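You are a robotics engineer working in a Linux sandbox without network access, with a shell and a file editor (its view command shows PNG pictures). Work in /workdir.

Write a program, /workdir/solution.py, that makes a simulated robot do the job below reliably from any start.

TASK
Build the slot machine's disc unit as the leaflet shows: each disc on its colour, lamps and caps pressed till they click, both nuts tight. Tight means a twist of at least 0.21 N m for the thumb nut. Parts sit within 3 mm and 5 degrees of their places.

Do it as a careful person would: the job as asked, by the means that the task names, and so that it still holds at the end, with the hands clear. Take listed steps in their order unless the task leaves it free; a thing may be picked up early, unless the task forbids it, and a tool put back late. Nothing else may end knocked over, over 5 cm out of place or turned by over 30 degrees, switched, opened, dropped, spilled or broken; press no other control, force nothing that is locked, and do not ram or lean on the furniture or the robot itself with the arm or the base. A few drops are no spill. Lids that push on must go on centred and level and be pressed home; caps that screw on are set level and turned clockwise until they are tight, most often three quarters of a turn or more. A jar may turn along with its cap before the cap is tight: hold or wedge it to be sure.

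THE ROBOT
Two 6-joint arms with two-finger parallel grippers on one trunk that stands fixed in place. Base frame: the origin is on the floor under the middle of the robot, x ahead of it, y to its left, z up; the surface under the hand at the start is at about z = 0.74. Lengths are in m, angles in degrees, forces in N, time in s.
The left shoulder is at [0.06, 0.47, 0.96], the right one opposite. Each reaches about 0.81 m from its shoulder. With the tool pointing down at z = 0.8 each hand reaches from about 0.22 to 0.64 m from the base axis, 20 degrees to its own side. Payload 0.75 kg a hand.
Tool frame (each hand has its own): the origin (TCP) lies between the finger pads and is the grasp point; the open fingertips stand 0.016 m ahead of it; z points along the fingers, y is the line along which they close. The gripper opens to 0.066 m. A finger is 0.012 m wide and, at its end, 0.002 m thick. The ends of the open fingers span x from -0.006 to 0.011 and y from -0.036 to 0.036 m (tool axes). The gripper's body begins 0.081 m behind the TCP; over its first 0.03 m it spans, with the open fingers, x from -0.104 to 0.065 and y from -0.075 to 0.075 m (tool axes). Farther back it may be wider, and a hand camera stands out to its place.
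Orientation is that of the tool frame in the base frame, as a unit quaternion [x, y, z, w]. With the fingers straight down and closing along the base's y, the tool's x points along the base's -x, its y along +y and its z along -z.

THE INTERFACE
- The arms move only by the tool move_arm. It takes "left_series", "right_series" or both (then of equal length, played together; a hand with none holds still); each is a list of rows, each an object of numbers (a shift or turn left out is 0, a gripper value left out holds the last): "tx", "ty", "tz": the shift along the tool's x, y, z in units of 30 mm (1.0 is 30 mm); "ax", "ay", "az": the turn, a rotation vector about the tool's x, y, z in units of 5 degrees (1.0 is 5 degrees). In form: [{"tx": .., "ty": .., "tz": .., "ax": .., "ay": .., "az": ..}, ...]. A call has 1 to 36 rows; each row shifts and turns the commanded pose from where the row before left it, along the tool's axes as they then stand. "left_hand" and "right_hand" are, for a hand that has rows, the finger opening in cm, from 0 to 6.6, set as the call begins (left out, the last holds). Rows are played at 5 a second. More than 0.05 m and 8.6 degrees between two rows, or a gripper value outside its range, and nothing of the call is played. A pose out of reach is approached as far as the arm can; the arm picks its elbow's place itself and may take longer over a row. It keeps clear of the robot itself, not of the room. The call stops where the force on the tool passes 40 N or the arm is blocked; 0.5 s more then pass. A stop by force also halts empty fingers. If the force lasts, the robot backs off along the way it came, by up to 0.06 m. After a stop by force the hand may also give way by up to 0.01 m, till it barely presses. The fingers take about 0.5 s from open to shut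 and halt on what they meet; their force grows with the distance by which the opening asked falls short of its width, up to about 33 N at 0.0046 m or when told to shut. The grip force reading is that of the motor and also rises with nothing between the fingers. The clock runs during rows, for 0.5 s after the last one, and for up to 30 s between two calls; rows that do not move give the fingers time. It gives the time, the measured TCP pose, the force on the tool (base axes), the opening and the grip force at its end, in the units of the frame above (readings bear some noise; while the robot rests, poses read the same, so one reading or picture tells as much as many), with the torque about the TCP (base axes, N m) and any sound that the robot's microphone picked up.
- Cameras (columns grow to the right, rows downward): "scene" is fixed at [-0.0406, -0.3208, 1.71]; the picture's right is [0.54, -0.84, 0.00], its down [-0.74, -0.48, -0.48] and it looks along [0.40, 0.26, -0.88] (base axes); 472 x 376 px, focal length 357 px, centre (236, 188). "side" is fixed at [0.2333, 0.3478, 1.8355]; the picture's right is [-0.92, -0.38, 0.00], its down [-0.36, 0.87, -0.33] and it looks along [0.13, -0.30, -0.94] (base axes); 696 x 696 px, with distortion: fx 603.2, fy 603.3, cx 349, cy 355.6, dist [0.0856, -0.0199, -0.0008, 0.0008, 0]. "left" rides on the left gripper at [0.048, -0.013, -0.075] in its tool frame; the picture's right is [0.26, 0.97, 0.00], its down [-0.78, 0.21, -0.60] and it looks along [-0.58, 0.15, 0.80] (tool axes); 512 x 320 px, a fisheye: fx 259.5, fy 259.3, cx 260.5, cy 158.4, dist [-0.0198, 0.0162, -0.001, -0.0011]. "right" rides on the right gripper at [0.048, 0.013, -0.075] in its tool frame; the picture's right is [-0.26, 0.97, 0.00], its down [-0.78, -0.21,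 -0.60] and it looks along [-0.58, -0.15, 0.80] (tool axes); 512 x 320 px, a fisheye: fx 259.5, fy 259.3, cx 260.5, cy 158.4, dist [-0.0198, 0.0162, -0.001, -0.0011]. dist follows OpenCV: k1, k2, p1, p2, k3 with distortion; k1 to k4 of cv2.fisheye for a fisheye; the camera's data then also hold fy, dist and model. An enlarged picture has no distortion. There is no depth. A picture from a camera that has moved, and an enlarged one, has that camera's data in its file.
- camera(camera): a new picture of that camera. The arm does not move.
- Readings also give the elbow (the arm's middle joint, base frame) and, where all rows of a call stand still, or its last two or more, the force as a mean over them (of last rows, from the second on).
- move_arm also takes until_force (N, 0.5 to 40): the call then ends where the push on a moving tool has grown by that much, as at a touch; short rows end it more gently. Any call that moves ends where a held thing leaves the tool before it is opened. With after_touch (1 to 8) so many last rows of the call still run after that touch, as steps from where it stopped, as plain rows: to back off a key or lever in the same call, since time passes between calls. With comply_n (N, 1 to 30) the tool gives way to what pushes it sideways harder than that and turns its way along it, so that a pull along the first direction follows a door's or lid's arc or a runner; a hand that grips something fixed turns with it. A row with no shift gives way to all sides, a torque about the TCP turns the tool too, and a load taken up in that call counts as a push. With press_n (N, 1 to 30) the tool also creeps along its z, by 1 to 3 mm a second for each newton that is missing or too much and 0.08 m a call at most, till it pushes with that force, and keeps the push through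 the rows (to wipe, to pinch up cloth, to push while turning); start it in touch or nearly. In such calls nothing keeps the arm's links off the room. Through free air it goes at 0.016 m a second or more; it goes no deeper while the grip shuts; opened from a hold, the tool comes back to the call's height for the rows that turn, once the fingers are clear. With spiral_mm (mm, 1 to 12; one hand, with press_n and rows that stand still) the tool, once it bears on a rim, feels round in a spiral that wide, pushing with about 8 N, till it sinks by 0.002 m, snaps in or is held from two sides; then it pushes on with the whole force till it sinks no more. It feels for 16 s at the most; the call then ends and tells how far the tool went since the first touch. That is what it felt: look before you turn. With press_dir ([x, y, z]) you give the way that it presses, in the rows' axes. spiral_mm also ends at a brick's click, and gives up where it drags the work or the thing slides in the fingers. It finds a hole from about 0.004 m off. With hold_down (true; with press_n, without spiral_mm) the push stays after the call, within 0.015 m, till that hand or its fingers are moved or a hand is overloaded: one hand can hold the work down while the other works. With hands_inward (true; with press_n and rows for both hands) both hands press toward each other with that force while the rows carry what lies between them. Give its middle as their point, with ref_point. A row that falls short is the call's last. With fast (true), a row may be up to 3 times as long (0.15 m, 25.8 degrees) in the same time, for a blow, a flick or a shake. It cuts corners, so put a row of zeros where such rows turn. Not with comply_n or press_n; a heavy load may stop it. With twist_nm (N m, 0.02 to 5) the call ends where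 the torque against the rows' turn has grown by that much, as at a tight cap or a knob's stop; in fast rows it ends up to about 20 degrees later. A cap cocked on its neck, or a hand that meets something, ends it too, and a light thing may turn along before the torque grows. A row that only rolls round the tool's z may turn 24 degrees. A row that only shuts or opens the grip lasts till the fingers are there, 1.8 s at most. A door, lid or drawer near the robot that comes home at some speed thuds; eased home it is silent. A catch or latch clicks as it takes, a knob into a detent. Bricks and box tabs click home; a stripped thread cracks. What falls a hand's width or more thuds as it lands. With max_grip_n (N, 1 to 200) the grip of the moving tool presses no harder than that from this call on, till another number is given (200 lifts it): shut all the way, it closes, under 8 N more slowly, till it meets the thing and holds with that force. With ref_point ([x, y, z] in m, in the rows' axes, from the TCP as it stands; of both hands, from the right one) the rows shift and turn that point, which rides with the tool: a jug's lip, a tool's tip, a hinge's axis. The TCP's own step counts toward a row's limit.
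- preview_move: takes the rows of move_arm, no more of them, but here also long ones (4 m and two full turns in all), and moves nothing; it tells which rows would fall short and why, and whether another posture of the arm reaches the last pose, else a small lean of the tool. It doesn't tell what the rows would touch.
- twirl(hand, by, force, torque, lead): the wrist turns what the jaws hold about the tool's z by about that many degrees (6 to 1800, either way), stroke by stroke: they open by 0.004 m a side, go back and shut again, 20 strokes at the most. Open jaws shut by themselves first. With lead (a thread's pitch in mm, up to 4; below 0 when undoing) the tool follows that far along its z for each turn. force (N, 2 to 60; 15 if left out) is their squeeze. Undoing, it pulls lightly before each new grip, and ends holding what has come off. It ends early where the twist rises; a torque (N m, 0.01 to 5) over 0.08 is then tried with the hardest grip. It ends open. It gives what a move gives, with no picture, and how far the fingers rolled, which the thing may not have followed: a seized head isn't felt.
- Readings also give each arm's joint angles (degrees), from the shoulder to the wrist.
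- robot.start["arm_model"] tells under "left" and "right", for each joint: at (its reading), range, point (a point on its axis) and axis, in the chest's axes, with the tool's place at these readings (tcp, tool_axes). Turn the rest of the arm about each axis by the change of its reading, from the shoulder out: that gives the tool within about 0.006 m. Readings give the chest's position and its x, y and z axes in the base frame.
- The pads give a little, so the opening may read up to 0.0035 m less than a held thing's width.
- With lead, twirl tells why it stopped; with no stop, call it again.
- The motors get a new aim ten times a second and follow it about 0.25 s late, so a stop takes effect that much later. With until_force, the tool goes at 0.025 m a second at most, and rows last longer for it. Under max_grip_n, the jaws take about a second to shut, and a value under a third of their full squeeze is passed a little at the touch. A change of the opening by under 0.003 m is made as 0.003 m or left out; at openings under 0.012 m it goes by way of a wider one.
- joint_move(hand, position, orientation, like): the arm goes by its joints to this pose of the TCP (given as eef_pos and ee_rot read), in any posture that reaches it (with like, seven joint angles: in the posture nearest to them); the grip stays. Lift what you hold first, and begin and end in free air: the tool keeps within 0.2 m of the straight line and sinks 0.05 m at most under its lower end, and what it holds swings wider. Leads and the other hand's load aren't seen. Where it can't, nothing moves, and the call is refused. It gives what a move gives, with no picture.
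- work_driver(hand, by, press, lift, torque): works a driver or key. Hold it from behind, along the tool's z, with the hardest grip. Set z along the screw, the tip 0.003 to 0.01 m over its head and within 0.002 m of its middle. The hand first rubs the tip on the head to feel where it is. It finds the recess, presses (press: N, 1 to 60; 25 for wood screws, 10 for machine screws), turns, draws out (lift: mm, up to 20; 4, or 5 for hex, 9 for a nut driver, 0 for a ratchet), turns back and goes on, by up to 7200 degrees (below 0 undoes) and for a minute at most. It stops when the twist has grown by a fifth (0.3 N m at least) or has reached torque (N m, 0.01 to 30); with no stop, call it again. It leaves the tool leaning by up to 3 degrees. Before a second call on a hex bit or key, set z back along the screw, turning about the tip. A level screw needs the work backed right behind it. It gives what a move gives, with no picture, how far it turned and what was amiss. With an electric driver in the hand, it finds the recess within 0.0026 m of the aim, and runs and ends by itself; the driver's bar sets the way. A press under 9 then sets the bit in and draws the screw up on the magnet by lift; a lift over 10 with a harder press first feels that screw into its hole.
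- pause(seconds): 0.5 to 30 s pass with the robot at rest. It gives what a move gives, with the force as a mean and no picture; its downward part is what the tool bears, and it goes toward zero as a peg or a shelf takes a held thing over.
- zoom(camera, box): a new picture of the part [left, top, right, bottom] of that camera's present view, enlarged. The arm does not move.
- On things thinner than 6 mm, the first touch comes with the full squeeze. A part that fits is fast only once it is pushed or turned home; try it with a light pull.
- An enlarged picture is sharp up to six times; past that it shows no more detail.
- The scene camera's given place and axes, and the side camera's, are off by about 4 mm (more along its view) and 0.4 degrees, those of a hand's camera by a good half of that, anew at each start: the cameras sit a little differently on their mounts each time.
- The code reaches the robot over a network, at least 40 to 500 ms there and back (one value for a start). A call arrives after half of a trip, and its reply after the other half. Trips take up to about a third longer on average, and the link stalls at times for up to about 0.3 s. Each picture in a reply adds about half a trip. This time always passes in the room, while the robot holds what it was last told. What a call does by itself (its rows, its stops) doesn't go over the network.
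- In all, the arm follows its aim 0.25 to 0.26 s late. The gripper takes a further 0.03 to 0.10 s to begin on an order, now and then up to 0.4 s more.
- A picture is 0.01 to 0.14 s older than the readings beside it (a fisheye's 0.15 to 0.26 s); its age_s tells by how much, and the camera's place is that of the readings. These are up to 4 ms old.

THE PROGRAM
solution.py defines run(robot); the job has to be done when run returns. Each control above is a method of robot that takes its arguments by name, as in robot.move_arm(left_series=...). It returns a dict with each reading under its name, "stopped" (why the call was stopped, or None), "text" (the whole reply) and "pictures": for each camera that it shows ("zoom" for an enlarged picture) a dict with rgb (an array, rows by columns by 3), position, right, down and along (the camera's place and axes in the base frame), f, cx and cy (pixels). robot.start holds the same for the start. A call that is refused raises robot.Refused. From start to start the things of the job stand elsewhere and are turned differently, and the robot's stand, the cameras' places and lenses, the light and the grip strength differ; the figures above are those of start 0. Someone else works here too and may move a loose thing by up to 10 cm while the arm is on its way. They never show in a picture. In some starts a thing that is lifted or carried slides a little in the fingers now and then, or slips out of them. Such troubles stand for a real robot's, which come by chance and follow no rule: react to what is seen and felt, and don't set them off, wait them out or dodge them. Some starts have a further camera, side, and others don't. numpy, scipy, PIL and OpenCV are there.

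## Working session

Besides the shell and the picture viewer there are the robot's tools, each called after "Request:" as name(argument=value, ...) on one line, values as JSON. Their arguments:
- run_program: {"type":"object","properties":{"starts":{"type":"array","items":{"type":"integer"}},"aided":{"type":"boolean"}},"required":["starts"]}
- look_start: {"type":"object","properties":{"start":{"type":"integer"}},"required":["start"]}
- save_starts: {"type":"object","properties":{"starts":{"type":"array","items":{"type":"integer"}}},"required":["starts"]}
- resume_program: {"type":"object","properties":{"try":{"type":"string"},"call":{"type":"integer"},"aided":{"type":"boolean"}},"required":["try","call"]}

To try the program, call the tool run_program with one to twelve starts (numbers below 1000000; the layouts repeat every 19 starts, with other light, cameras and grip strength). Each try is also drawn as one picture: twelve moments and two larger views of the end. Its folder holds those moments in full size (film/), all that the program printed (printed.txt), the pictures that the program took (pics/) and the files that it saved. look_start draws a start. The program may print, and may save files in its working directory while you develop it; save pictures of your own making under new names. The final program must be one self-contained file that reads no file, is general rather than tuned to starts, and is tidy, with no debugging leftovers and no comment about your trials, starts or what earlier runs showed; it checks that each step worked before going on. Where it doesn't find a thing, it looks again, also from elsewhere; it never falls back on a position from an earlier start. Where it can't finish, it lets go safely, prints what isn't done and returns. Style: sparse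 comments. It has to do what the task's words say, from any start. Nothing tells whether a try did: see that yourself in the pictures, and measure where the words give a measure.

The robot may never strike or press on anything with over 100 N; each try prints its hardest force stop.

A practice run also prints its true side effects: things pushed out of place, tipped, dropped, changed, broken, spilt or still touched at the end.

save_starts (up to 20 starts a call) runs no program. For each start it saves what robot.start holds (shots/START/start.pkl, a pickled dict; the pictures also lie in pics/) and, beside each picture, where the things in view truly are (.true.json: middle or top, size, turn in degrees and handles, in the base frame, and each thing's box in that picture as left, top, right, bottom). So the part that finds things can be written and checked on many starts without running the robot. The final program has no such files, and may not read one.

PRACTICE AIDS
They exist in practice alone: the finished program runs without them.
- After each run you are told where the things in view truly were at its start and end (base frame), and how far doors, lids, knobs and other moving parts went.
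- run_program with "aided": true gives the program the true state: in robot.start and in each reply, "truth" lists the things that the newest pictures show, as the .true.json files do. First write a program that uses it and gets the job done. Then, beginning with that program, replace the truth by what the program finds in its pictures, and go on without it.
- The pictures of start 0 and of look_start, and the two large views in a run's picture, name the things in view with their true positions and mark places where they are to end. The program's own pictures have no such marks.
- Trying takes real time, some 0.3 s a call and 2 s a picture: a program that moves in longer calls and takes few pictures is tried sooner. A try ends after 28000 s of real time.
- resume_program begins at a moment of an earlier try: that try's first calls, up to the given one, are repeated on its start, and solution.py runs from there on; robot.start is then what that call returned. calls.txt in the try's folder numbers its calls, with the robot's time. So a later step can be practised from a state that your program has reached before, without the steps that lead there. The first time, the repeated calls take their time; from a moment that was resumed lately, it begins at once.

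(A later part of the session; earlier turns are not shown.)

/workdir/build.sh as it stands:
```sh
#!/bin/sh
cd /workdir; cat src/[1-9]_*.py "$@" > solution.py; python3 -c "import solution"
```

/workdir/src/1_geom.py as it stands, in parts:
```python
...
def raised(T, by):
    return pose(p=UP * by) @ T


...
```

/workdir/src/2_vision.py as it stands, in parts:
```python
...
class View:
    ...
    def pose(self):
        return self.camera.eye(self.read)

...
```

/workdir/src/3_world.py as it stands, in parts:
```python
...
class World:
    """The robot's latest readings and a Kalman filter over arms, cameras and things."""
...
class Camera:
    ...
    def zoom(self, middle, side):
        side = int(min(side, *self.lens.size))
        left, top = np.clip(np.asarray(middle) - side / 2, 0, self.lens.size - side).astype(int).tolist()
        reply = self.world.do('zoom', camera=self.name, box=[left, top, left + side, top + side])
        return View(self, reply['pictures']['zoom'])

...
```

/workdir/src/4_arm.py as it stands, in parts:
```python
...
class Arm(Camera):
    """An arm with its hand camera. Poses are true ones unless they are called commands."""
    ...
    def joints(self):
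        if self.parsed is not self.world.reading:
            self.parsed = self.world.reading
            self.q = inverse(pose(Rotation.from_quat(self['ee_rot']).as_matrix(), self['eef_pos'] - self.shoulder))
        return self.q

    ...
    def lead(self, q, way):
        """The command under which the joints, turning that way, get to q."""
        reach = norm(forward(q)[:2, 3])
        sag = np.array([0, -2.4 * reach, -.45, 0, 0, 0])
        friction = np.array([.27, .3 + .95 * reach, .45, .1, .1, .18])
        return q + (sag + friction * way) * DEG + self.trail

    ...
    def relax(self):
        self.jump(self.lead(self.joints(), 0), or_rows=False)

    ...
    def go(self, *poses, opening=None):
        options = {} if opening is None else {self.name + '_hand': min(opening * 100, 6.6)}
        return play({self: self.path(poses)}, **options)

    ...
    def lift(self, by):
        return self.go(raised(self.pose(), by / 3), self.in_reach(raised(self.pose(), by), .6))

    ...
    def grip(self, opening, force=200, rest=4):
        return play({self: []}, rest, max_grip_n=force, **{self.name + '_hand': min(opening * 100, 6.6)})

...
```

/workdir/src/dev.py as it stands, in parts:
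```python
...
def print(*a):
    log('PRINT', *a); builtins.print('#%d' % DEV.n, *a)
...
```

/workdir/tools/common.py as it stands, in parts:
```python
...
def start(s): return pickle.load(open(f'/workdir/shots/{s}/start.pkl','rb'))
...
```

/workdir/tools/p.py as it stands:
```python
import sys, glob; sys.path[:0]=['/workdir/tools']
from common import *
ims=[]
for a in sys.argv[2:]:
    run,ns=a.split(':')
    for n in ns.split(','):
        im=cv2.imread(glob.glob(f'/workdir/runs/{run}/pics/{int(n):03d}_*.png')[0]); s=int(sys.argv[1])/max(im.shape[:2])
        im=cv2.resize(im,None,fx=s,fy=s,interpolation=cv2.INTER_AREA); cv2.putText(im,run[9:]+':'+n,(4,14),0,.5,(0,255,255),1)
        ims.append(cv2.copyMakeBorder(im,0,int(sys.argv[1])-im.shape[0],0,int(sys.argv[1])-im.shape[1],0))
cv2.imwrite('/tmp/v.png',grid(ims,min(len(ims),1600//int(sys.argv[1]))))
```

```bash
cd /workdir && ls runs/043_start1027/pics | tail -8 | tr '\n' ' '; cat > /tmp/o.py <<'E'

def run(robot):
    robot.start['pictures'] = robot.camera(camera='left')['pictures']; w = World(robot); arm = Arm(w, 'left')
    def look(tag):
        r = robot.zoom(camera='left', box=[186, 40, 326, 180]); T = r['truth']; T = T['things'] if isinstance(T, dict) else T
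        print(tag, [(t['centre'], t.get('tilt')) for t in T if t['name'] == 'fruit disc' and t['centre'][0] > .53], arm['grip_width'], arm['grasp_force'], arm['eef_pos'], arm['force'])
    look('start')
    arm.aim = arm.lead(arm.joints(), 0)
    T0 = arm.pose()
    for i in range(1, 4):
        arm.go(raised(T0, .005 * i)); look('up')
    for k in range(2):
        arm.go(T0, opening=.042); arm.relax(); look('down')
        arm.grip(0, 8, 6); arm.grip(0, 200, 3); look('shut')
        arm.lift(.025); look('lift')
E
./build.sh /tmp/o.py
```

```text
353_left.json 353_left.png 354_left.json 354_left.png 357_left.json 357_left.png 359_left.json 359_left.png 
```

Request:
resume_program(try="041_start1027", call=311, aided=true)

```text
start 1027: the program ran to its end; ended at 402 s after 24 calls; force stops 0; side effects: reel disc blue is still touched; picture: runs/044_start1027/film.png
truly, at the start (base frame, m): disc chassis middle [0.459, 0.101, 0.781], turned -85.0 degrees; fruit disc middle [0.387, 0.534, 0.755], turned -45.0 degrees; fruit disc middle [0.452, 0.385, 0.755], turned -171.0 degrees; fruit disc middle [0.669, 0.403, 0.755], turned 39.0 degrees; window bar middle [0.295, 0.173, 0.757], turned -77.0 degrees; spacer middle [0.515, -0.178, 0.758], turned -95.0 degrees; spacer middle [0.506, -0.281, 0.758], turned -95.0 degrees; lamp middle [0.614, -0.186, 0.753], turned -95.0 degrees; hub cap middle [0.564, -0.182, 0.752], turned -95.0 degrees; lamp middle [0.61, -0.237, 0.753], turned -95.0 degrees; hub cap middle [0.56, -0.234, 0.752], turned -95.0 degrees; lamp middle [0.606, -0.289, 0.753], turned -95.0 degrees; hub cap middle [0.556, -0.285, 0.752], turned -95.0 degrees; thumb nut middle [0.465, -0.174, 0.751], turned -95.0 degrees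; thumb nut middle [0.456, -0.278, 0.751], turned -95.0 degrees; wooden rest middle [0.295, 0.173, 0.747], turned -77.0 degrees
truly, at the end (base frame, m): disc chassis middle [0.459, 0.101, 0.781], turned -85.0 degrees; fruit disc middle [0.452, 0.211, 0.798], turned -90.0 degrees; fruit disc middle [0.462, 0.101, 0.798], turned 159.0 degrees; fruit disc middle [0.585, 0.245, 0.778], turned 31.0 degrees; window bar middle [0.295, 0.173, 0.757], turned -77.0 degrees; spacer middle [0.514, -0.178, 0.758], turned -95.0 degrees; spacer middle [0.506, -0.281, 0.758], turned -95.0 degrees; lamp middle [0.419, 0.208, 0.783], turned -17.0 degrees; hub cap middle [0.564, -0.182, 0.752], turned -95.0 degrees; lamp middle [0.438, -0.011, 0.783], turned -66.0 degrees; hub cap middle [0.56, -0.234, 0.752], turned -95.0 degrees; lamp middle [0.428, 0.098, 0.783], turned -114.0 degrees; hub cap middle [0.556, -0.285, 0.752], turned -95.0 degrees; thumb nut middle [0.465, -0.174, 0.751], turned -95.0 degrees; thumb nut middle [0.456, -0.278, 0.751], turned -95.0 degrees; leaflet middle [0.791, 0.038, 0.873], turned -77.0 degrees
start [([0.59, 0.241, 0.755], 0)] 0.0222 27.2 [0.5923 0.2509 0.7761] [-2.3  0.1 -0.1]
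up [([0.592, 0.241, 0.755], 0)] 0.0222 27.0 [0.5937 0.2516 0.7813] [ 2.3 -0.7 -4.7]
up [([0.592, 0.241, 0.761], 0)] 0.022 26.1 [0.5938 0.2514 0.7873] [ 3.1 -1.  -4.9]
up [([0.593, 0.241, 0.768], 0)] 0.022 26.6 [0.5951 0.2513 0.7937] [ 6.5 -1.3 -4.1]
down [([0.593, 0.241, 0.755], 0)] 0.042 0.1 [0.5915 0.2512 0.7765] [-0.1 -0.8 -0.8]
shut [([0.592, 0.239, 0.755], 1)] 0.0216 27.3 [0.5915 0.251  0.7766] [-0.2  0.  -0.5]
lift [([0.59, 0.24, 0.779], 1)] 0.0216 28.0 [0.5894 0.2521 0.8004] [-0.1 -0.2 -5.1]
down [([0.581, 0.238, 0.755], 0)] 0.0416 0.3 [0.5907 0.2516 0.7748] [-0.7  1.   0. ]
shut [([0.586, 0.243, 0.755], 0)] 0.0213 27.3 [0.5908 0.251  0.7752] [ 5.1 -1.9  0.1]
lift [([0.585, 0.245, 0.778], 0)] 0.0213 27.8 [0.5896 0.2522 0.7976] [-0.5 -0.7 -5.2]
```

```bash
cd /workdir && ./build.sh; sed -n 1,96p src/2_vision.py; sed -n 135,196p src/2_vision.py; sed -n 130,175p src/3_world.py
```

```text
# ---------------------------------------------------------------- shapes (mm)

class Shape:
    """Edges and solids of a thing. An edge's tone is +1 where it is brighter outside."""

    def __init__(self):
        self.curves, self.rods, self.boxes, self.profile = [], [], [], []

    @staticmethod
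    def _segment(a, b, tone=0):
        a, b = np.array(a, float), np.array(b, float)
        n = int(np.clip(norm(b - a), 8, 90))
        t = (np.arange(n)[:, None] + .5) / n
        return (a + t * (b - a)) * MM, np.tile(unit(b - a), (n, 1)), tone

    def line(self, a, b, tone=0):
        self.curves.append(self._segment(a, b, tone))
        return self

    def circle(self, x, y, z, r, tone=0):
        a = np.linspace(0, 2 * np.pi, int(np.clip(r * 8, 12, 160)), endpoint=False)
        c, s = np.cos(a), np.sin(a)
        self.curves.append((np.c_[x + r * c, y + r * s, z + 0 * a] * MM, np.c_[-s, c, 0 * a], tone))
        return self

    def rect(self, x, y, z, a, b):
        corners = [(x - a, y - b, z), (x + a, y - b, z), (x + a, y + b, z), (x - a, y + b, z)]
        for i in range(4):
            self.line(corners[i - 1], corners[i])
        return self

    def rod(self, x, y, r, z0, z1, outlined=True):
        self.rods.append((x, y, r, z0, z1, outlined))
        return self

    def peg(self, x, y, z0, top, chamfer):
        self.rod(x, y, 3.97, z0, top - chamfer).circle(x, y, top - chamfer, 3.97)
        return self.circle(x, y, top, 3.97 - chamfer)

    def turned(self, *profile):
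        """A convex body round the z axis, by r, z and whether that corner shows other than in silhouette."""
        self.profile = profile
        return self

    def box(self, low, high):
        self.boxes.append((np.array(low), np.array(high)))
        return self

    def edges(self, eye):
        curves = list(self.curves)
        for x, y, r, z0, z1, outlined in self.rods:
            d = eye[:2] / MM - (x, y)
            if outlined and norm(d) > 1.3 * r:
                for sign in (1, -1):
                    a = heading(d) + sign * np.arccos(r / norm(d))
                    p = (x + r * np.cos(a), y + r * np.sin(a))
                    curves.append(self._segment((*p, z0), (*p, z1)))
        out, below = ring(1, 0, 90), None
        for (r0, z0, crisp), (r1, z1, _) in zip(self.profile, self.profile[1:]):
            facing = (out @ eye / MM - r0) * (z1 - z0) > (r1 - r0) * (eye[2] / MM - z0)
            curves += [self._segment(r0 * v + z0 * UP, r1 * v + z1 * UP) for v in out[facing != np.roll(facing, 1)]]
            if r0:
                seen = out[facing | below if crisp else facing != below]
                curves.append(((r0 * seen + z0 * UP) * MM, seen @ rz(np.pi / 2).T, 0))
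            below = facing
        points, tangents, tones = zip(*curves)
        group = np.repeat(np.arange(len(curves)), [len(p) for p in points])
        return np.vstack(points), np.vstack(tangents), np.array(tones)[group], group

    def hides(self, eye, points, grow=-.08):
        P = points / MM
        D = eye / MM - P
        D[np.abs(D) < 1e-9] = 1e-9
        hidden = np.zeros(len(P), bool)
        a = (D[:, :2] ** 2).sum(1)
        for x, y, r, z0, z1, _ in self.rods:
            o = P[:, :2] - (x, y)
            b = (o * D[:, :2]).sum(1)
            h = b * b - a * ((o * o).sum(1) - (r + grow) ** 2)
            root = np.sqrt(np.maximum(h, 0))
            t0, t1 = np.sort([(z0 - grow - P[:, 2]) / D[:, 2], (z1 + grow - P[:, 2]) / D[:, 2]], 0)
            hidden |= (np.maximum((-b - root) / a, t0).clip(0) < np.minimum((root - b) / a, t1).clip(max=1))
        for low, high in self.boxes:
            t0, t1 = np.sort([(low - grow - P) / D, (high + grow - P) / D], 0)
            hidden |= t0.max(1).clip(0) < t1.min(1).clip(max=1)
        return hidden

    def distance(self, points, floor=-np.inf):
        """How near the points come to the solids, or to the room under them."""
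        P = points / MM
        gaps = [(norm(P[:, :2] - (x, y), axis=1) - r, np.abs(P[:, 2] - P[:, 2].clip(floor, top)))
                for x, y, r, _, top, _ in self.rods]
        gaps += [(norm((P - P.clip(low, high))[:, :2], axis=1), P[:, 2] - high[2]) for low, high in self.boxes]
        return norm(np.maximum(gaps, 0), axis=1).min() * MM


    return shape.circle(0, 0, 0, 4.37).circle(0, 0, top, 4.37)


def nut_shape():
    shape = tube_shape(7.76, 5, 13.1, 14.6).circle(0, 0, 5, 13.1)
    return shape.rod(0, 0, 13.1, 5, 14.6, False).rod(0, 0, 13.9, 6.6, 13)


def finger_shape(opening):
    shape = Shape()
    for sign in (1, -1):
        def at(x, y, z):
            return x, sign * (opening / MM / 2 + y), z
        shape.line(at(12.25, 11.6, -4), at(8.25, 2.8, 16), sign)
        shape.line(at(8.25, -.1, 16), at(-1.35, -.1, 16), sign)
        shape.line(at(-1.35, -.1, 16), at(-8.6, 1.9, -4), sign)
    return shape


FINGER_SOLIDS = [ConvexHull(np.array(corners) * MM).equations for corners in (
    [(8.3, 0, 16), (-1.4, 0, 16), (8.3, 2.8, 16), (-1.4, 2.8, 16), (12.3, 11.6, -4),
     (24.4, 13, -40), (29, 5.5, -42), (-22, 5.7, -42), (-17, 13, -40)],
    [(27, 5, -41), (32, 4.5, -49), (32, 23, -47), (26, 29, -59), (30, 5, -70), (25, 35, -75),
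     (-22, 5.7, -42), (-30, 7, -70), (-20, 30, -60)])]


class Kind:
    """A sort of thing.

    face: its only sharp edges when upright; rim: the height of its widest outline;
    hold: the height of the grip; size: the length that tells its distance.
    """

    def __init__(self, name, shape, count=0, ground=TRAY_Z, face=None, **mm):
        self.name, self.shape, self.count, self.ground, self.face = name, shape, count, ground, face
        vars(self).update({key: value * MM for key, value in mm.items()})

    def middle(self, T):
        return apply(T, UP * self.height / 2)

    def foot(self, T):
        """The point under its middle that is as low as it reaches."""
        return self.middle(T) - UP * (self.height * abs(T[2, 2]) + self.width * np.sin(lean(T))) / 2


CHASSIS = Kind('chassis', chassis_shape(), 1, PLATE_Z, radius=210, height=50, rim=0, size=60)
BAR = Kind('bar', bar_shape(), 1, REST_Z, radius=200, height=6, rim=6, size=15, width=36, hold=3)
DISC = Kind('disc', disc_shape(), 3, TABLE_Z, radius=50, height=30, rim=14.7, size=30, width=24, hold=23.5)
LAMP = Kind('lamp', domed_shape((7.5, 14, 0), (6, 16.8, 1), (3, 18, 0)), 3,
            radius=7.5, height=18, rim=14, size=7, width=15, hold=11)
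CAP = Kind('cap', domed_shape((8.47, 14.1, 1), (4.9, 16.1, 0)), 3,
           radius=8.5, height=16, rim=14, size=7, width=17, hold=9.5)
SPACER = Kind('spacer', tube_shape(8.98, 28.05, 8.98, 28.05), 2, radius=9, height=28, rim=28, size=9, width=18, hold=19)
NUT = Kind('nut', nut_shape(), 2, face=Shape().circle(0, 0, 14.6, 13.1).circle(0, 0, 14.6, 4.33),
           radius=13.5, height=15, rim=14.6, size=10, width=28, hold=9)
REST = Kind('rest', Shape().box((-151, -10, -14), (151, 10, -6)).box((-151, -35, -14), (-139, 35, -1))
            .box((139, -35, -14), (151, 35, -1)), radius=155)
STAND_X, STAND_Z = .18, .79
STAND = Shape().box((-500, -600, STAND_Z / MM), (STAND_X / MM, 600, 833))
for base_y in (-470, 470):
    STAND.rod(60, base_y, 100, 833, 850).rod(60, base_y, 70, 850, 1000)


    def pose(self):
        return self.parent.pose() @ self.local() if self.parent else self.local()

    def place(self):
        return self.pose()[:3, 3]

    def upright(self):
        return lean(self.pose()) < 8 * DEG

    def across(self, tool):
        """How wide it is for the fingers of a tool in that pose."""
        return self.kind.height if abs(self.pose()[:3, 2] @ tool[:3, 1]) > .7 else self.kind.width

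    def distance(self, points):
        return self.kind.shape.distance(apply(inv(self.pose()), points), -np.inf if self.upright() else 0)

    def hides(self, eye, points):
        back = inv(self.pose())
        return self.kind.shape.hides(apply(back, eye), apply(back, points), 1)

    def chain(self):
        return self.slots + (self.parent.chain() if self.parent else [])

    def fold(self):
        self.T = self.local()
        self.world.x[self.slots] = 0

    def reset(self, T, sigma, parent=None):
        world = self.world
        self.T, self.parent = T, parent
        world.x[self.slots] = world.P[self.slots] = world.P[:, self.slots] = 0
        world.loosen(self.slots, sigma)

    def attach(self, parent, sigma):
        world = self.world
        T, H = world.sensitivity(lambda: inv(parent.pose()) @ self.pose() if parent else self.pose(),
                                 self.chain() + (parent.chain() if parent else []))
        F = np.eye(len(world.x))
        F[self.slots] = H
        world.P = F @ world.P @ F.T
        self.T, self.parent = T, parent
        world.x[self.slots] = 0
        world.loosen(self.slots, sigma)
```

```bash
cd /workdir && sed -n 198,325p src/2_vision.py; sed -n 176,215p src/3_world.py; ls runs/041_start1035/pics | grep png | head -40 | tr '\n' ' '; python3 tools/p.py 520 041_start1035:$(ls runs/041_start1035/pics | grep _right.png | sed -n 2p | cut -c1-3) 041_start1027:$(ls runs/041_start1027/pics | grep _right.png | sed -n 2p | cut -c1-3) 039_start1022:$(ls runs/039_start1022/pics | grep _right.png | sed -n 4p | cut -c1-3)
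```

```text
# ---------------------------------------------------------------- pictures

class View:
    def __init__(self, camera, picture):
        self.camera, self.rgb = camera, picture['rgb']
        self.f = np.array([picture['f'], picture.get('fy', picture['f'])])
        self.centre = np.array([picture['cx'], picture['cy']]) - .5
        self.model, self.dist = picture.get('model'), picture.get('dist')
        axes = np.column_stack([picture['right'], picture['down'], picture['along']])
        self.read = pose(turn(rotvec(axes)), picture['position'])
        self.image = cv2.GaussianBlur(self.rgb.astype(np.float32), (0, 0), .7)
        self.size = np.array(self.rgb.shape[1::-1])

    @cached_property
    def grain(self):
        return grain(self.image)

    def pose(self):
        return self.camera.eye(self.read)

    def project(self, P):
        if self.model == 'fisheye':
            r = np.hypot(P[..., 0], P[..., 1]) + 1e-12
            t = np.arctan2(r, P[..., 2])
            xy = P[..., :2] * (t * np.polyval([*self.dist[::-1], 1], t * t) / r)[..., None]
        else:
            xy = P[..., :2] / np.maximum(P[..., 2:], 1e-3)
            if self.dist is not None:
                q = (xy ** 2).sum(-1, keepdims=True).clip(max=1.5)
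                xy = xy * (1 + q * (self.dist[0] + q * self.dist[1]))
        return xy * self.f + self.centre

    def pixels(self, points):
        return self.project(apply(inv(self.pose()), points))

    def inside(self, uv, margin=3):
        return ((uv > margin) & (uv < self.size - 1 - margin)).all(-1)

    def sample(self, uv, how=cv2.INTER_LINEAR):
        uv = uv.astype(np.float32)
        return cv2.remap(self.image, uv[..., 0], uv[..., 1], how, borderMode=cv2.BORDER_REPLICATE)


def visible_edges(view, shape, M, blocked):
    eye = inv(M)[:3, 3]
    P, D, tone, group = shape.edges(eye)
    seen = apply(M, P)
    uv = view.project(seen)
    i = np.flatnonzero((seen[:, 2] > .01) & view.inside(uv))
    i = i[np.unique(np.c_[group[i], uv[i] // 4] @ (1e6, 1e3, 1), return_index=True)[1]]
    i = i[~shape.hides(eye, P[i])]
    if blocked and len(i):
        i = i[~blocked(seen[i])]
    along = unit(view.project(apply(M, P[i] + D[i] * 1e-4)) - uv[i])
    return P[i], uv[i], np.c_[-along[:, 1], along[:, 0]], tone[i], group[i]


def nearest_edges(view, uv, normal, tone, reach):
    """Offset along each normal to the most likely edge, and how clear that edge is."""
    t = np.arange(-reach - 1, reach + 1.01, .5)
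    across = uv[:, None] + t[:, None] * normal[:, None]
    along = np.c_[-normal[:, 1], normal[:, 0]][:, None]
    profile = sum(view.sample(across + k * along, cv2.INTER_CUBIC) for k in (-1.5, 0, 1.5)) / 3
    change = profile[:, 2:] - profile[:, :-2]
    grey = change.mean(2)
    slope = np.sqrt(grey ** 2 + 2 * change.var(2))
    mid = slope[:, 1:-1]
    strength = mid / (1 + .012 * profile[:, 2:-2].mean(2))
    peak = (mid > slope[:, :-2]) & (mid >= slope[:, 2:]) & (strength > 1)
    peak &= grey[:, 1:-1] * tone[:, None] >= 0
    score = peak * np.sqrt(np.abs(strength)) * np.exp(-1.5 * (t[2:-2] / reach) ** 2)
    k, row = score.argmax(1), np.arange(len(uv))
    a, b, c = slope[row, k], slope[row, k + 1], slope[row, k + 2]
    offset = t[k + 2] + .25 * np.clip((a - c) / np.minimum(a - 2 * b + c, -1e-6), -1, 1)
    return offset, (score[row, k] > 0) * np.minimum(strength[row, k] / 4, 1)


def grain(image):
    """The direction of the edge at each pixel, as cosine and sine of twice its normal's angle."""
    smooth = cv2.GaussianBlur(image, (0, 0), 1.2)
    gx, gy = (cv2.Sobel(smooth, cv2.CV_32F, *d, scale=1 / 8) for d in ((1, 0), (0, 1)))
    xx, xy, yy = (gx * gx).mean(2), (gx * gy).mean(2), (gy * gy).mean(2)
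    total = xx + yy + (1.5 + .015 * smooth.mean(2)) ** 2
    return (xx - yy) / total, 2 * xy / total


def best_shift(view, uv, normal, reach):
    """The shift in the picture that lays the outline best onto edges of its own direction."""
    A, B = (np.pad(g, reach) for g in view.grain)
    n, total = 2 * reach + 1, 0
    for (u, v), (x, y) in zip(np.rint(uv).astype(int), normal.tolist()):
        total = total + A[v:v + n, u:u + n] * (x * x - y * y) + B[v:v + n, u:u + n] * (2 * x * y)
    far = np.linspace(-1, 1, n) ** 2
    v, u = np.unravel_index((total * (1 - .1 * (far[:, None] + far))).argmax(), (n, n))
    return np.array([u, v]) - reach


def fit_outline(view, shape, M0, cov, blocked=None, search=0, guess=np.zeros(6)):
    """Fits the pose M0 @ move(x) of a shape in the camera; x has the prior covariance cov."""
    x, prior = guess, inv(cov)
    for step, reach in enumerate((12, 8, 6, 4, 3, 2.5) if search else (6, 4, 3, 2.5)):
        P, uv, normal, tone, group = visible_edges(view, shape, M0 @ move(x), blocked)
        if len(P) < 12:
            return SimpleNamespace(score=0, count=0, total=len(P))
        if search and not step:
            uv = uv + best_shift(view, uv, normal, int(search))
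        miss, clear = nearest_edges(view, uv, normal, tone, reach)
        goal = uv + miss[:, None] * normal
        soft = reach / 3.5
        trust = clear / (1 + np.bincount(group, clear)[group] / 15) * min(1, (.7 / soft) ** 2) / .4 ** 2
        for _ in range(4):
            at = view.project(apply(M0 @ move(x), P))
            J = np.column_stack([((view.project(apply(M0 @ move(x + e * 1e-6), P)) - at) * normal).sum(1)
                                 for e in np.eye(6)]) / 1e-6
            weight = trust / (1 + (miss / soft) ** 2) ** 2
            info = J.T @ (J * weight[:, None]) + prior
            miss = ((goal - at) * normal).sum(1)
            dx = np.linalg.solve(info, J.T @ (weight * miss) - prior @ x)
            x, miss = x + dx, miss - J @ dx
    good = (clear > .35) & (np.abs(miss) < 1)
    return SimpleNamespace(x=x, M=M0 @ move(x), cov=inv(info), score=good.mean(), count=good.sum(),
                           total=len(P), surprise=np.sqrt(x @ prior @ x))


def sound(fit, score=.6, count=25):
    return fit.score >= score and fit.count >= count * (.6 if fit.score > .85 else 1) and fit.surprise < 7


class Camera:
    slop = .3, .03

    def __init__(self, world, name, sigma=sigmas((4, 4, 8), .4)):
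        self.world, self.name = world, name
        self.slots = world.slots(sigma)
        self.lens = View(self, world.robot.start['pictures'][name])

    def eye(self, read=None):
        return self.lens.read @ move(self.world.x[self.slots])

    def hides(self, points):
        """Which of the points, in the camera's frame, lie behind the robot's own parts."""
        hidden = np.zeros(len(points), bool)
        for arm in self.world.arms:
            body, wrist = apply(arm.pose(), [(-.01, 0, -.11), (0, 0, -HAND)])
            links = np.linspace([wrist, arm.shoulder], arm['elbow'], 6).reshape(-1, 3)
            balls = apply(inv(self.eye()), [body, *links])
            hidden |= (norm(np.cross(unit(points)[:, None], balls), axis=2) < [.08] + [.04] * len(links)).any(1)
        return hidden

    def picture(self):
        return View(self, self.world.do('camera', camera=self.name)['pictures'][self.name])

    def zoom(self, middle, side):
        side = int(min(side, *self.lens.size))
        left, top = np.clip(np.asarray(middle) - side / 2, 0, self.lens.size - side).astype(int).tolist()
        reply = self.world.do('zoom', camera=self.name, box=[left, top, left + side, top + side])
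        return View(self, reply['pictures']['zoom'])

    def look_at(self, point, radius):
        p = apply(inv(self.eye()), point)
        side = 2 * self.lens.f[0] * np.arctan(radius / norm(p))
        return self.zoom(self.lens.project(p), max(side, self.lens.size.max() / 6))


000_left.png 000_right.png 000_scene.png 000_side.png 003_zoom.png 004_zoom.png 007_zoom.png 009_zoom.png 012_zoom.png 014_zoom.png 018_zoom.png 020_zoom.png 023_zoom.png 025_zoom.png 029_left.png 030_zoom.png 031_zoom.png 032_zoom.png 033_zoom.png 034_zoom.png 035_zoom.png 038_right.png 039_zoom.png 040_zoom.png 041_zoom.png 042_zoom.png 043_zoom.png 044_zoom.png 045_zoom.png 046_zoom.png 047_zoom.png 050_left.png 051_zoom.png 055_right.png 059_left.png 061_right.png 062_zoom.png 063_zoom.png 066_zoom.png 075_zoom.png 
```

View /tmp/v.png

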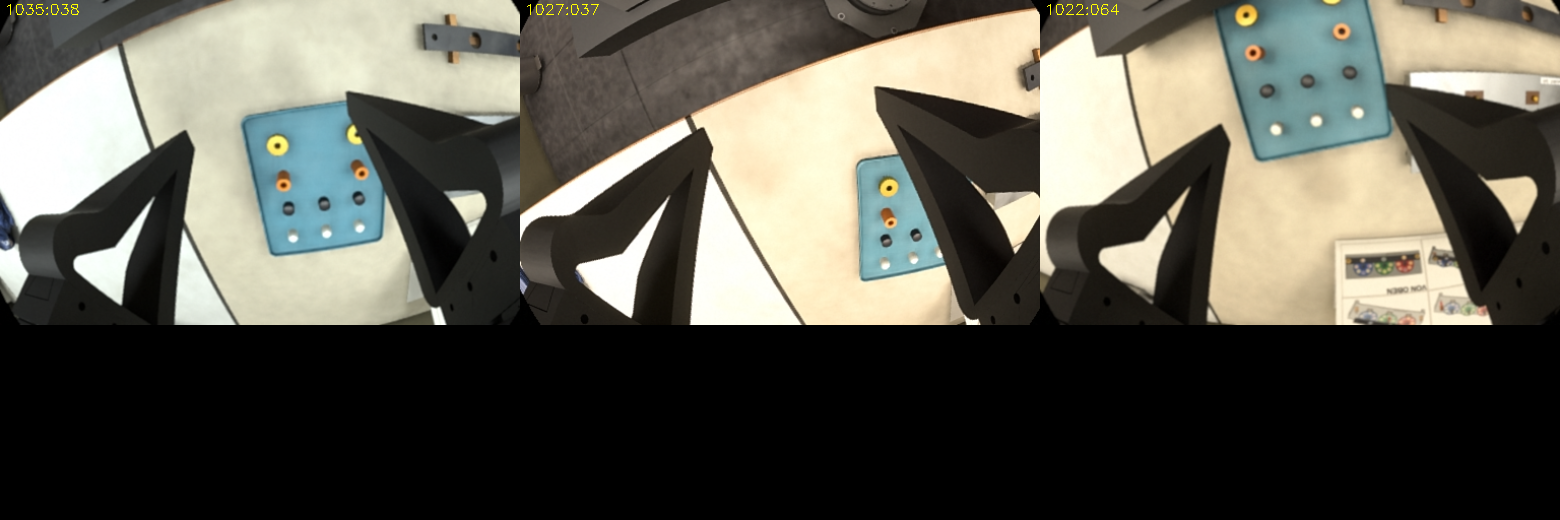

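```bash
cd /workdir && ls && wc -l src/*.py && cmp solution.py /tmp/final_v2.py && echo same
```

```text
build.sh
log.txt
pics
runs
shots
solution.py
src
start0
tools
   109 src/1_geom.py
   325 src/2_vision.py
   211 src/3_world.py
   273 src/4_arm.py
   199 src/5_find.py
   125 src/6_plan.py
   648 src/7_job.py
   116 src/dev.py
    93 src/fit0.py
    37 src/kin0.py
    32 src/vis0.py
  2168 total
same
```

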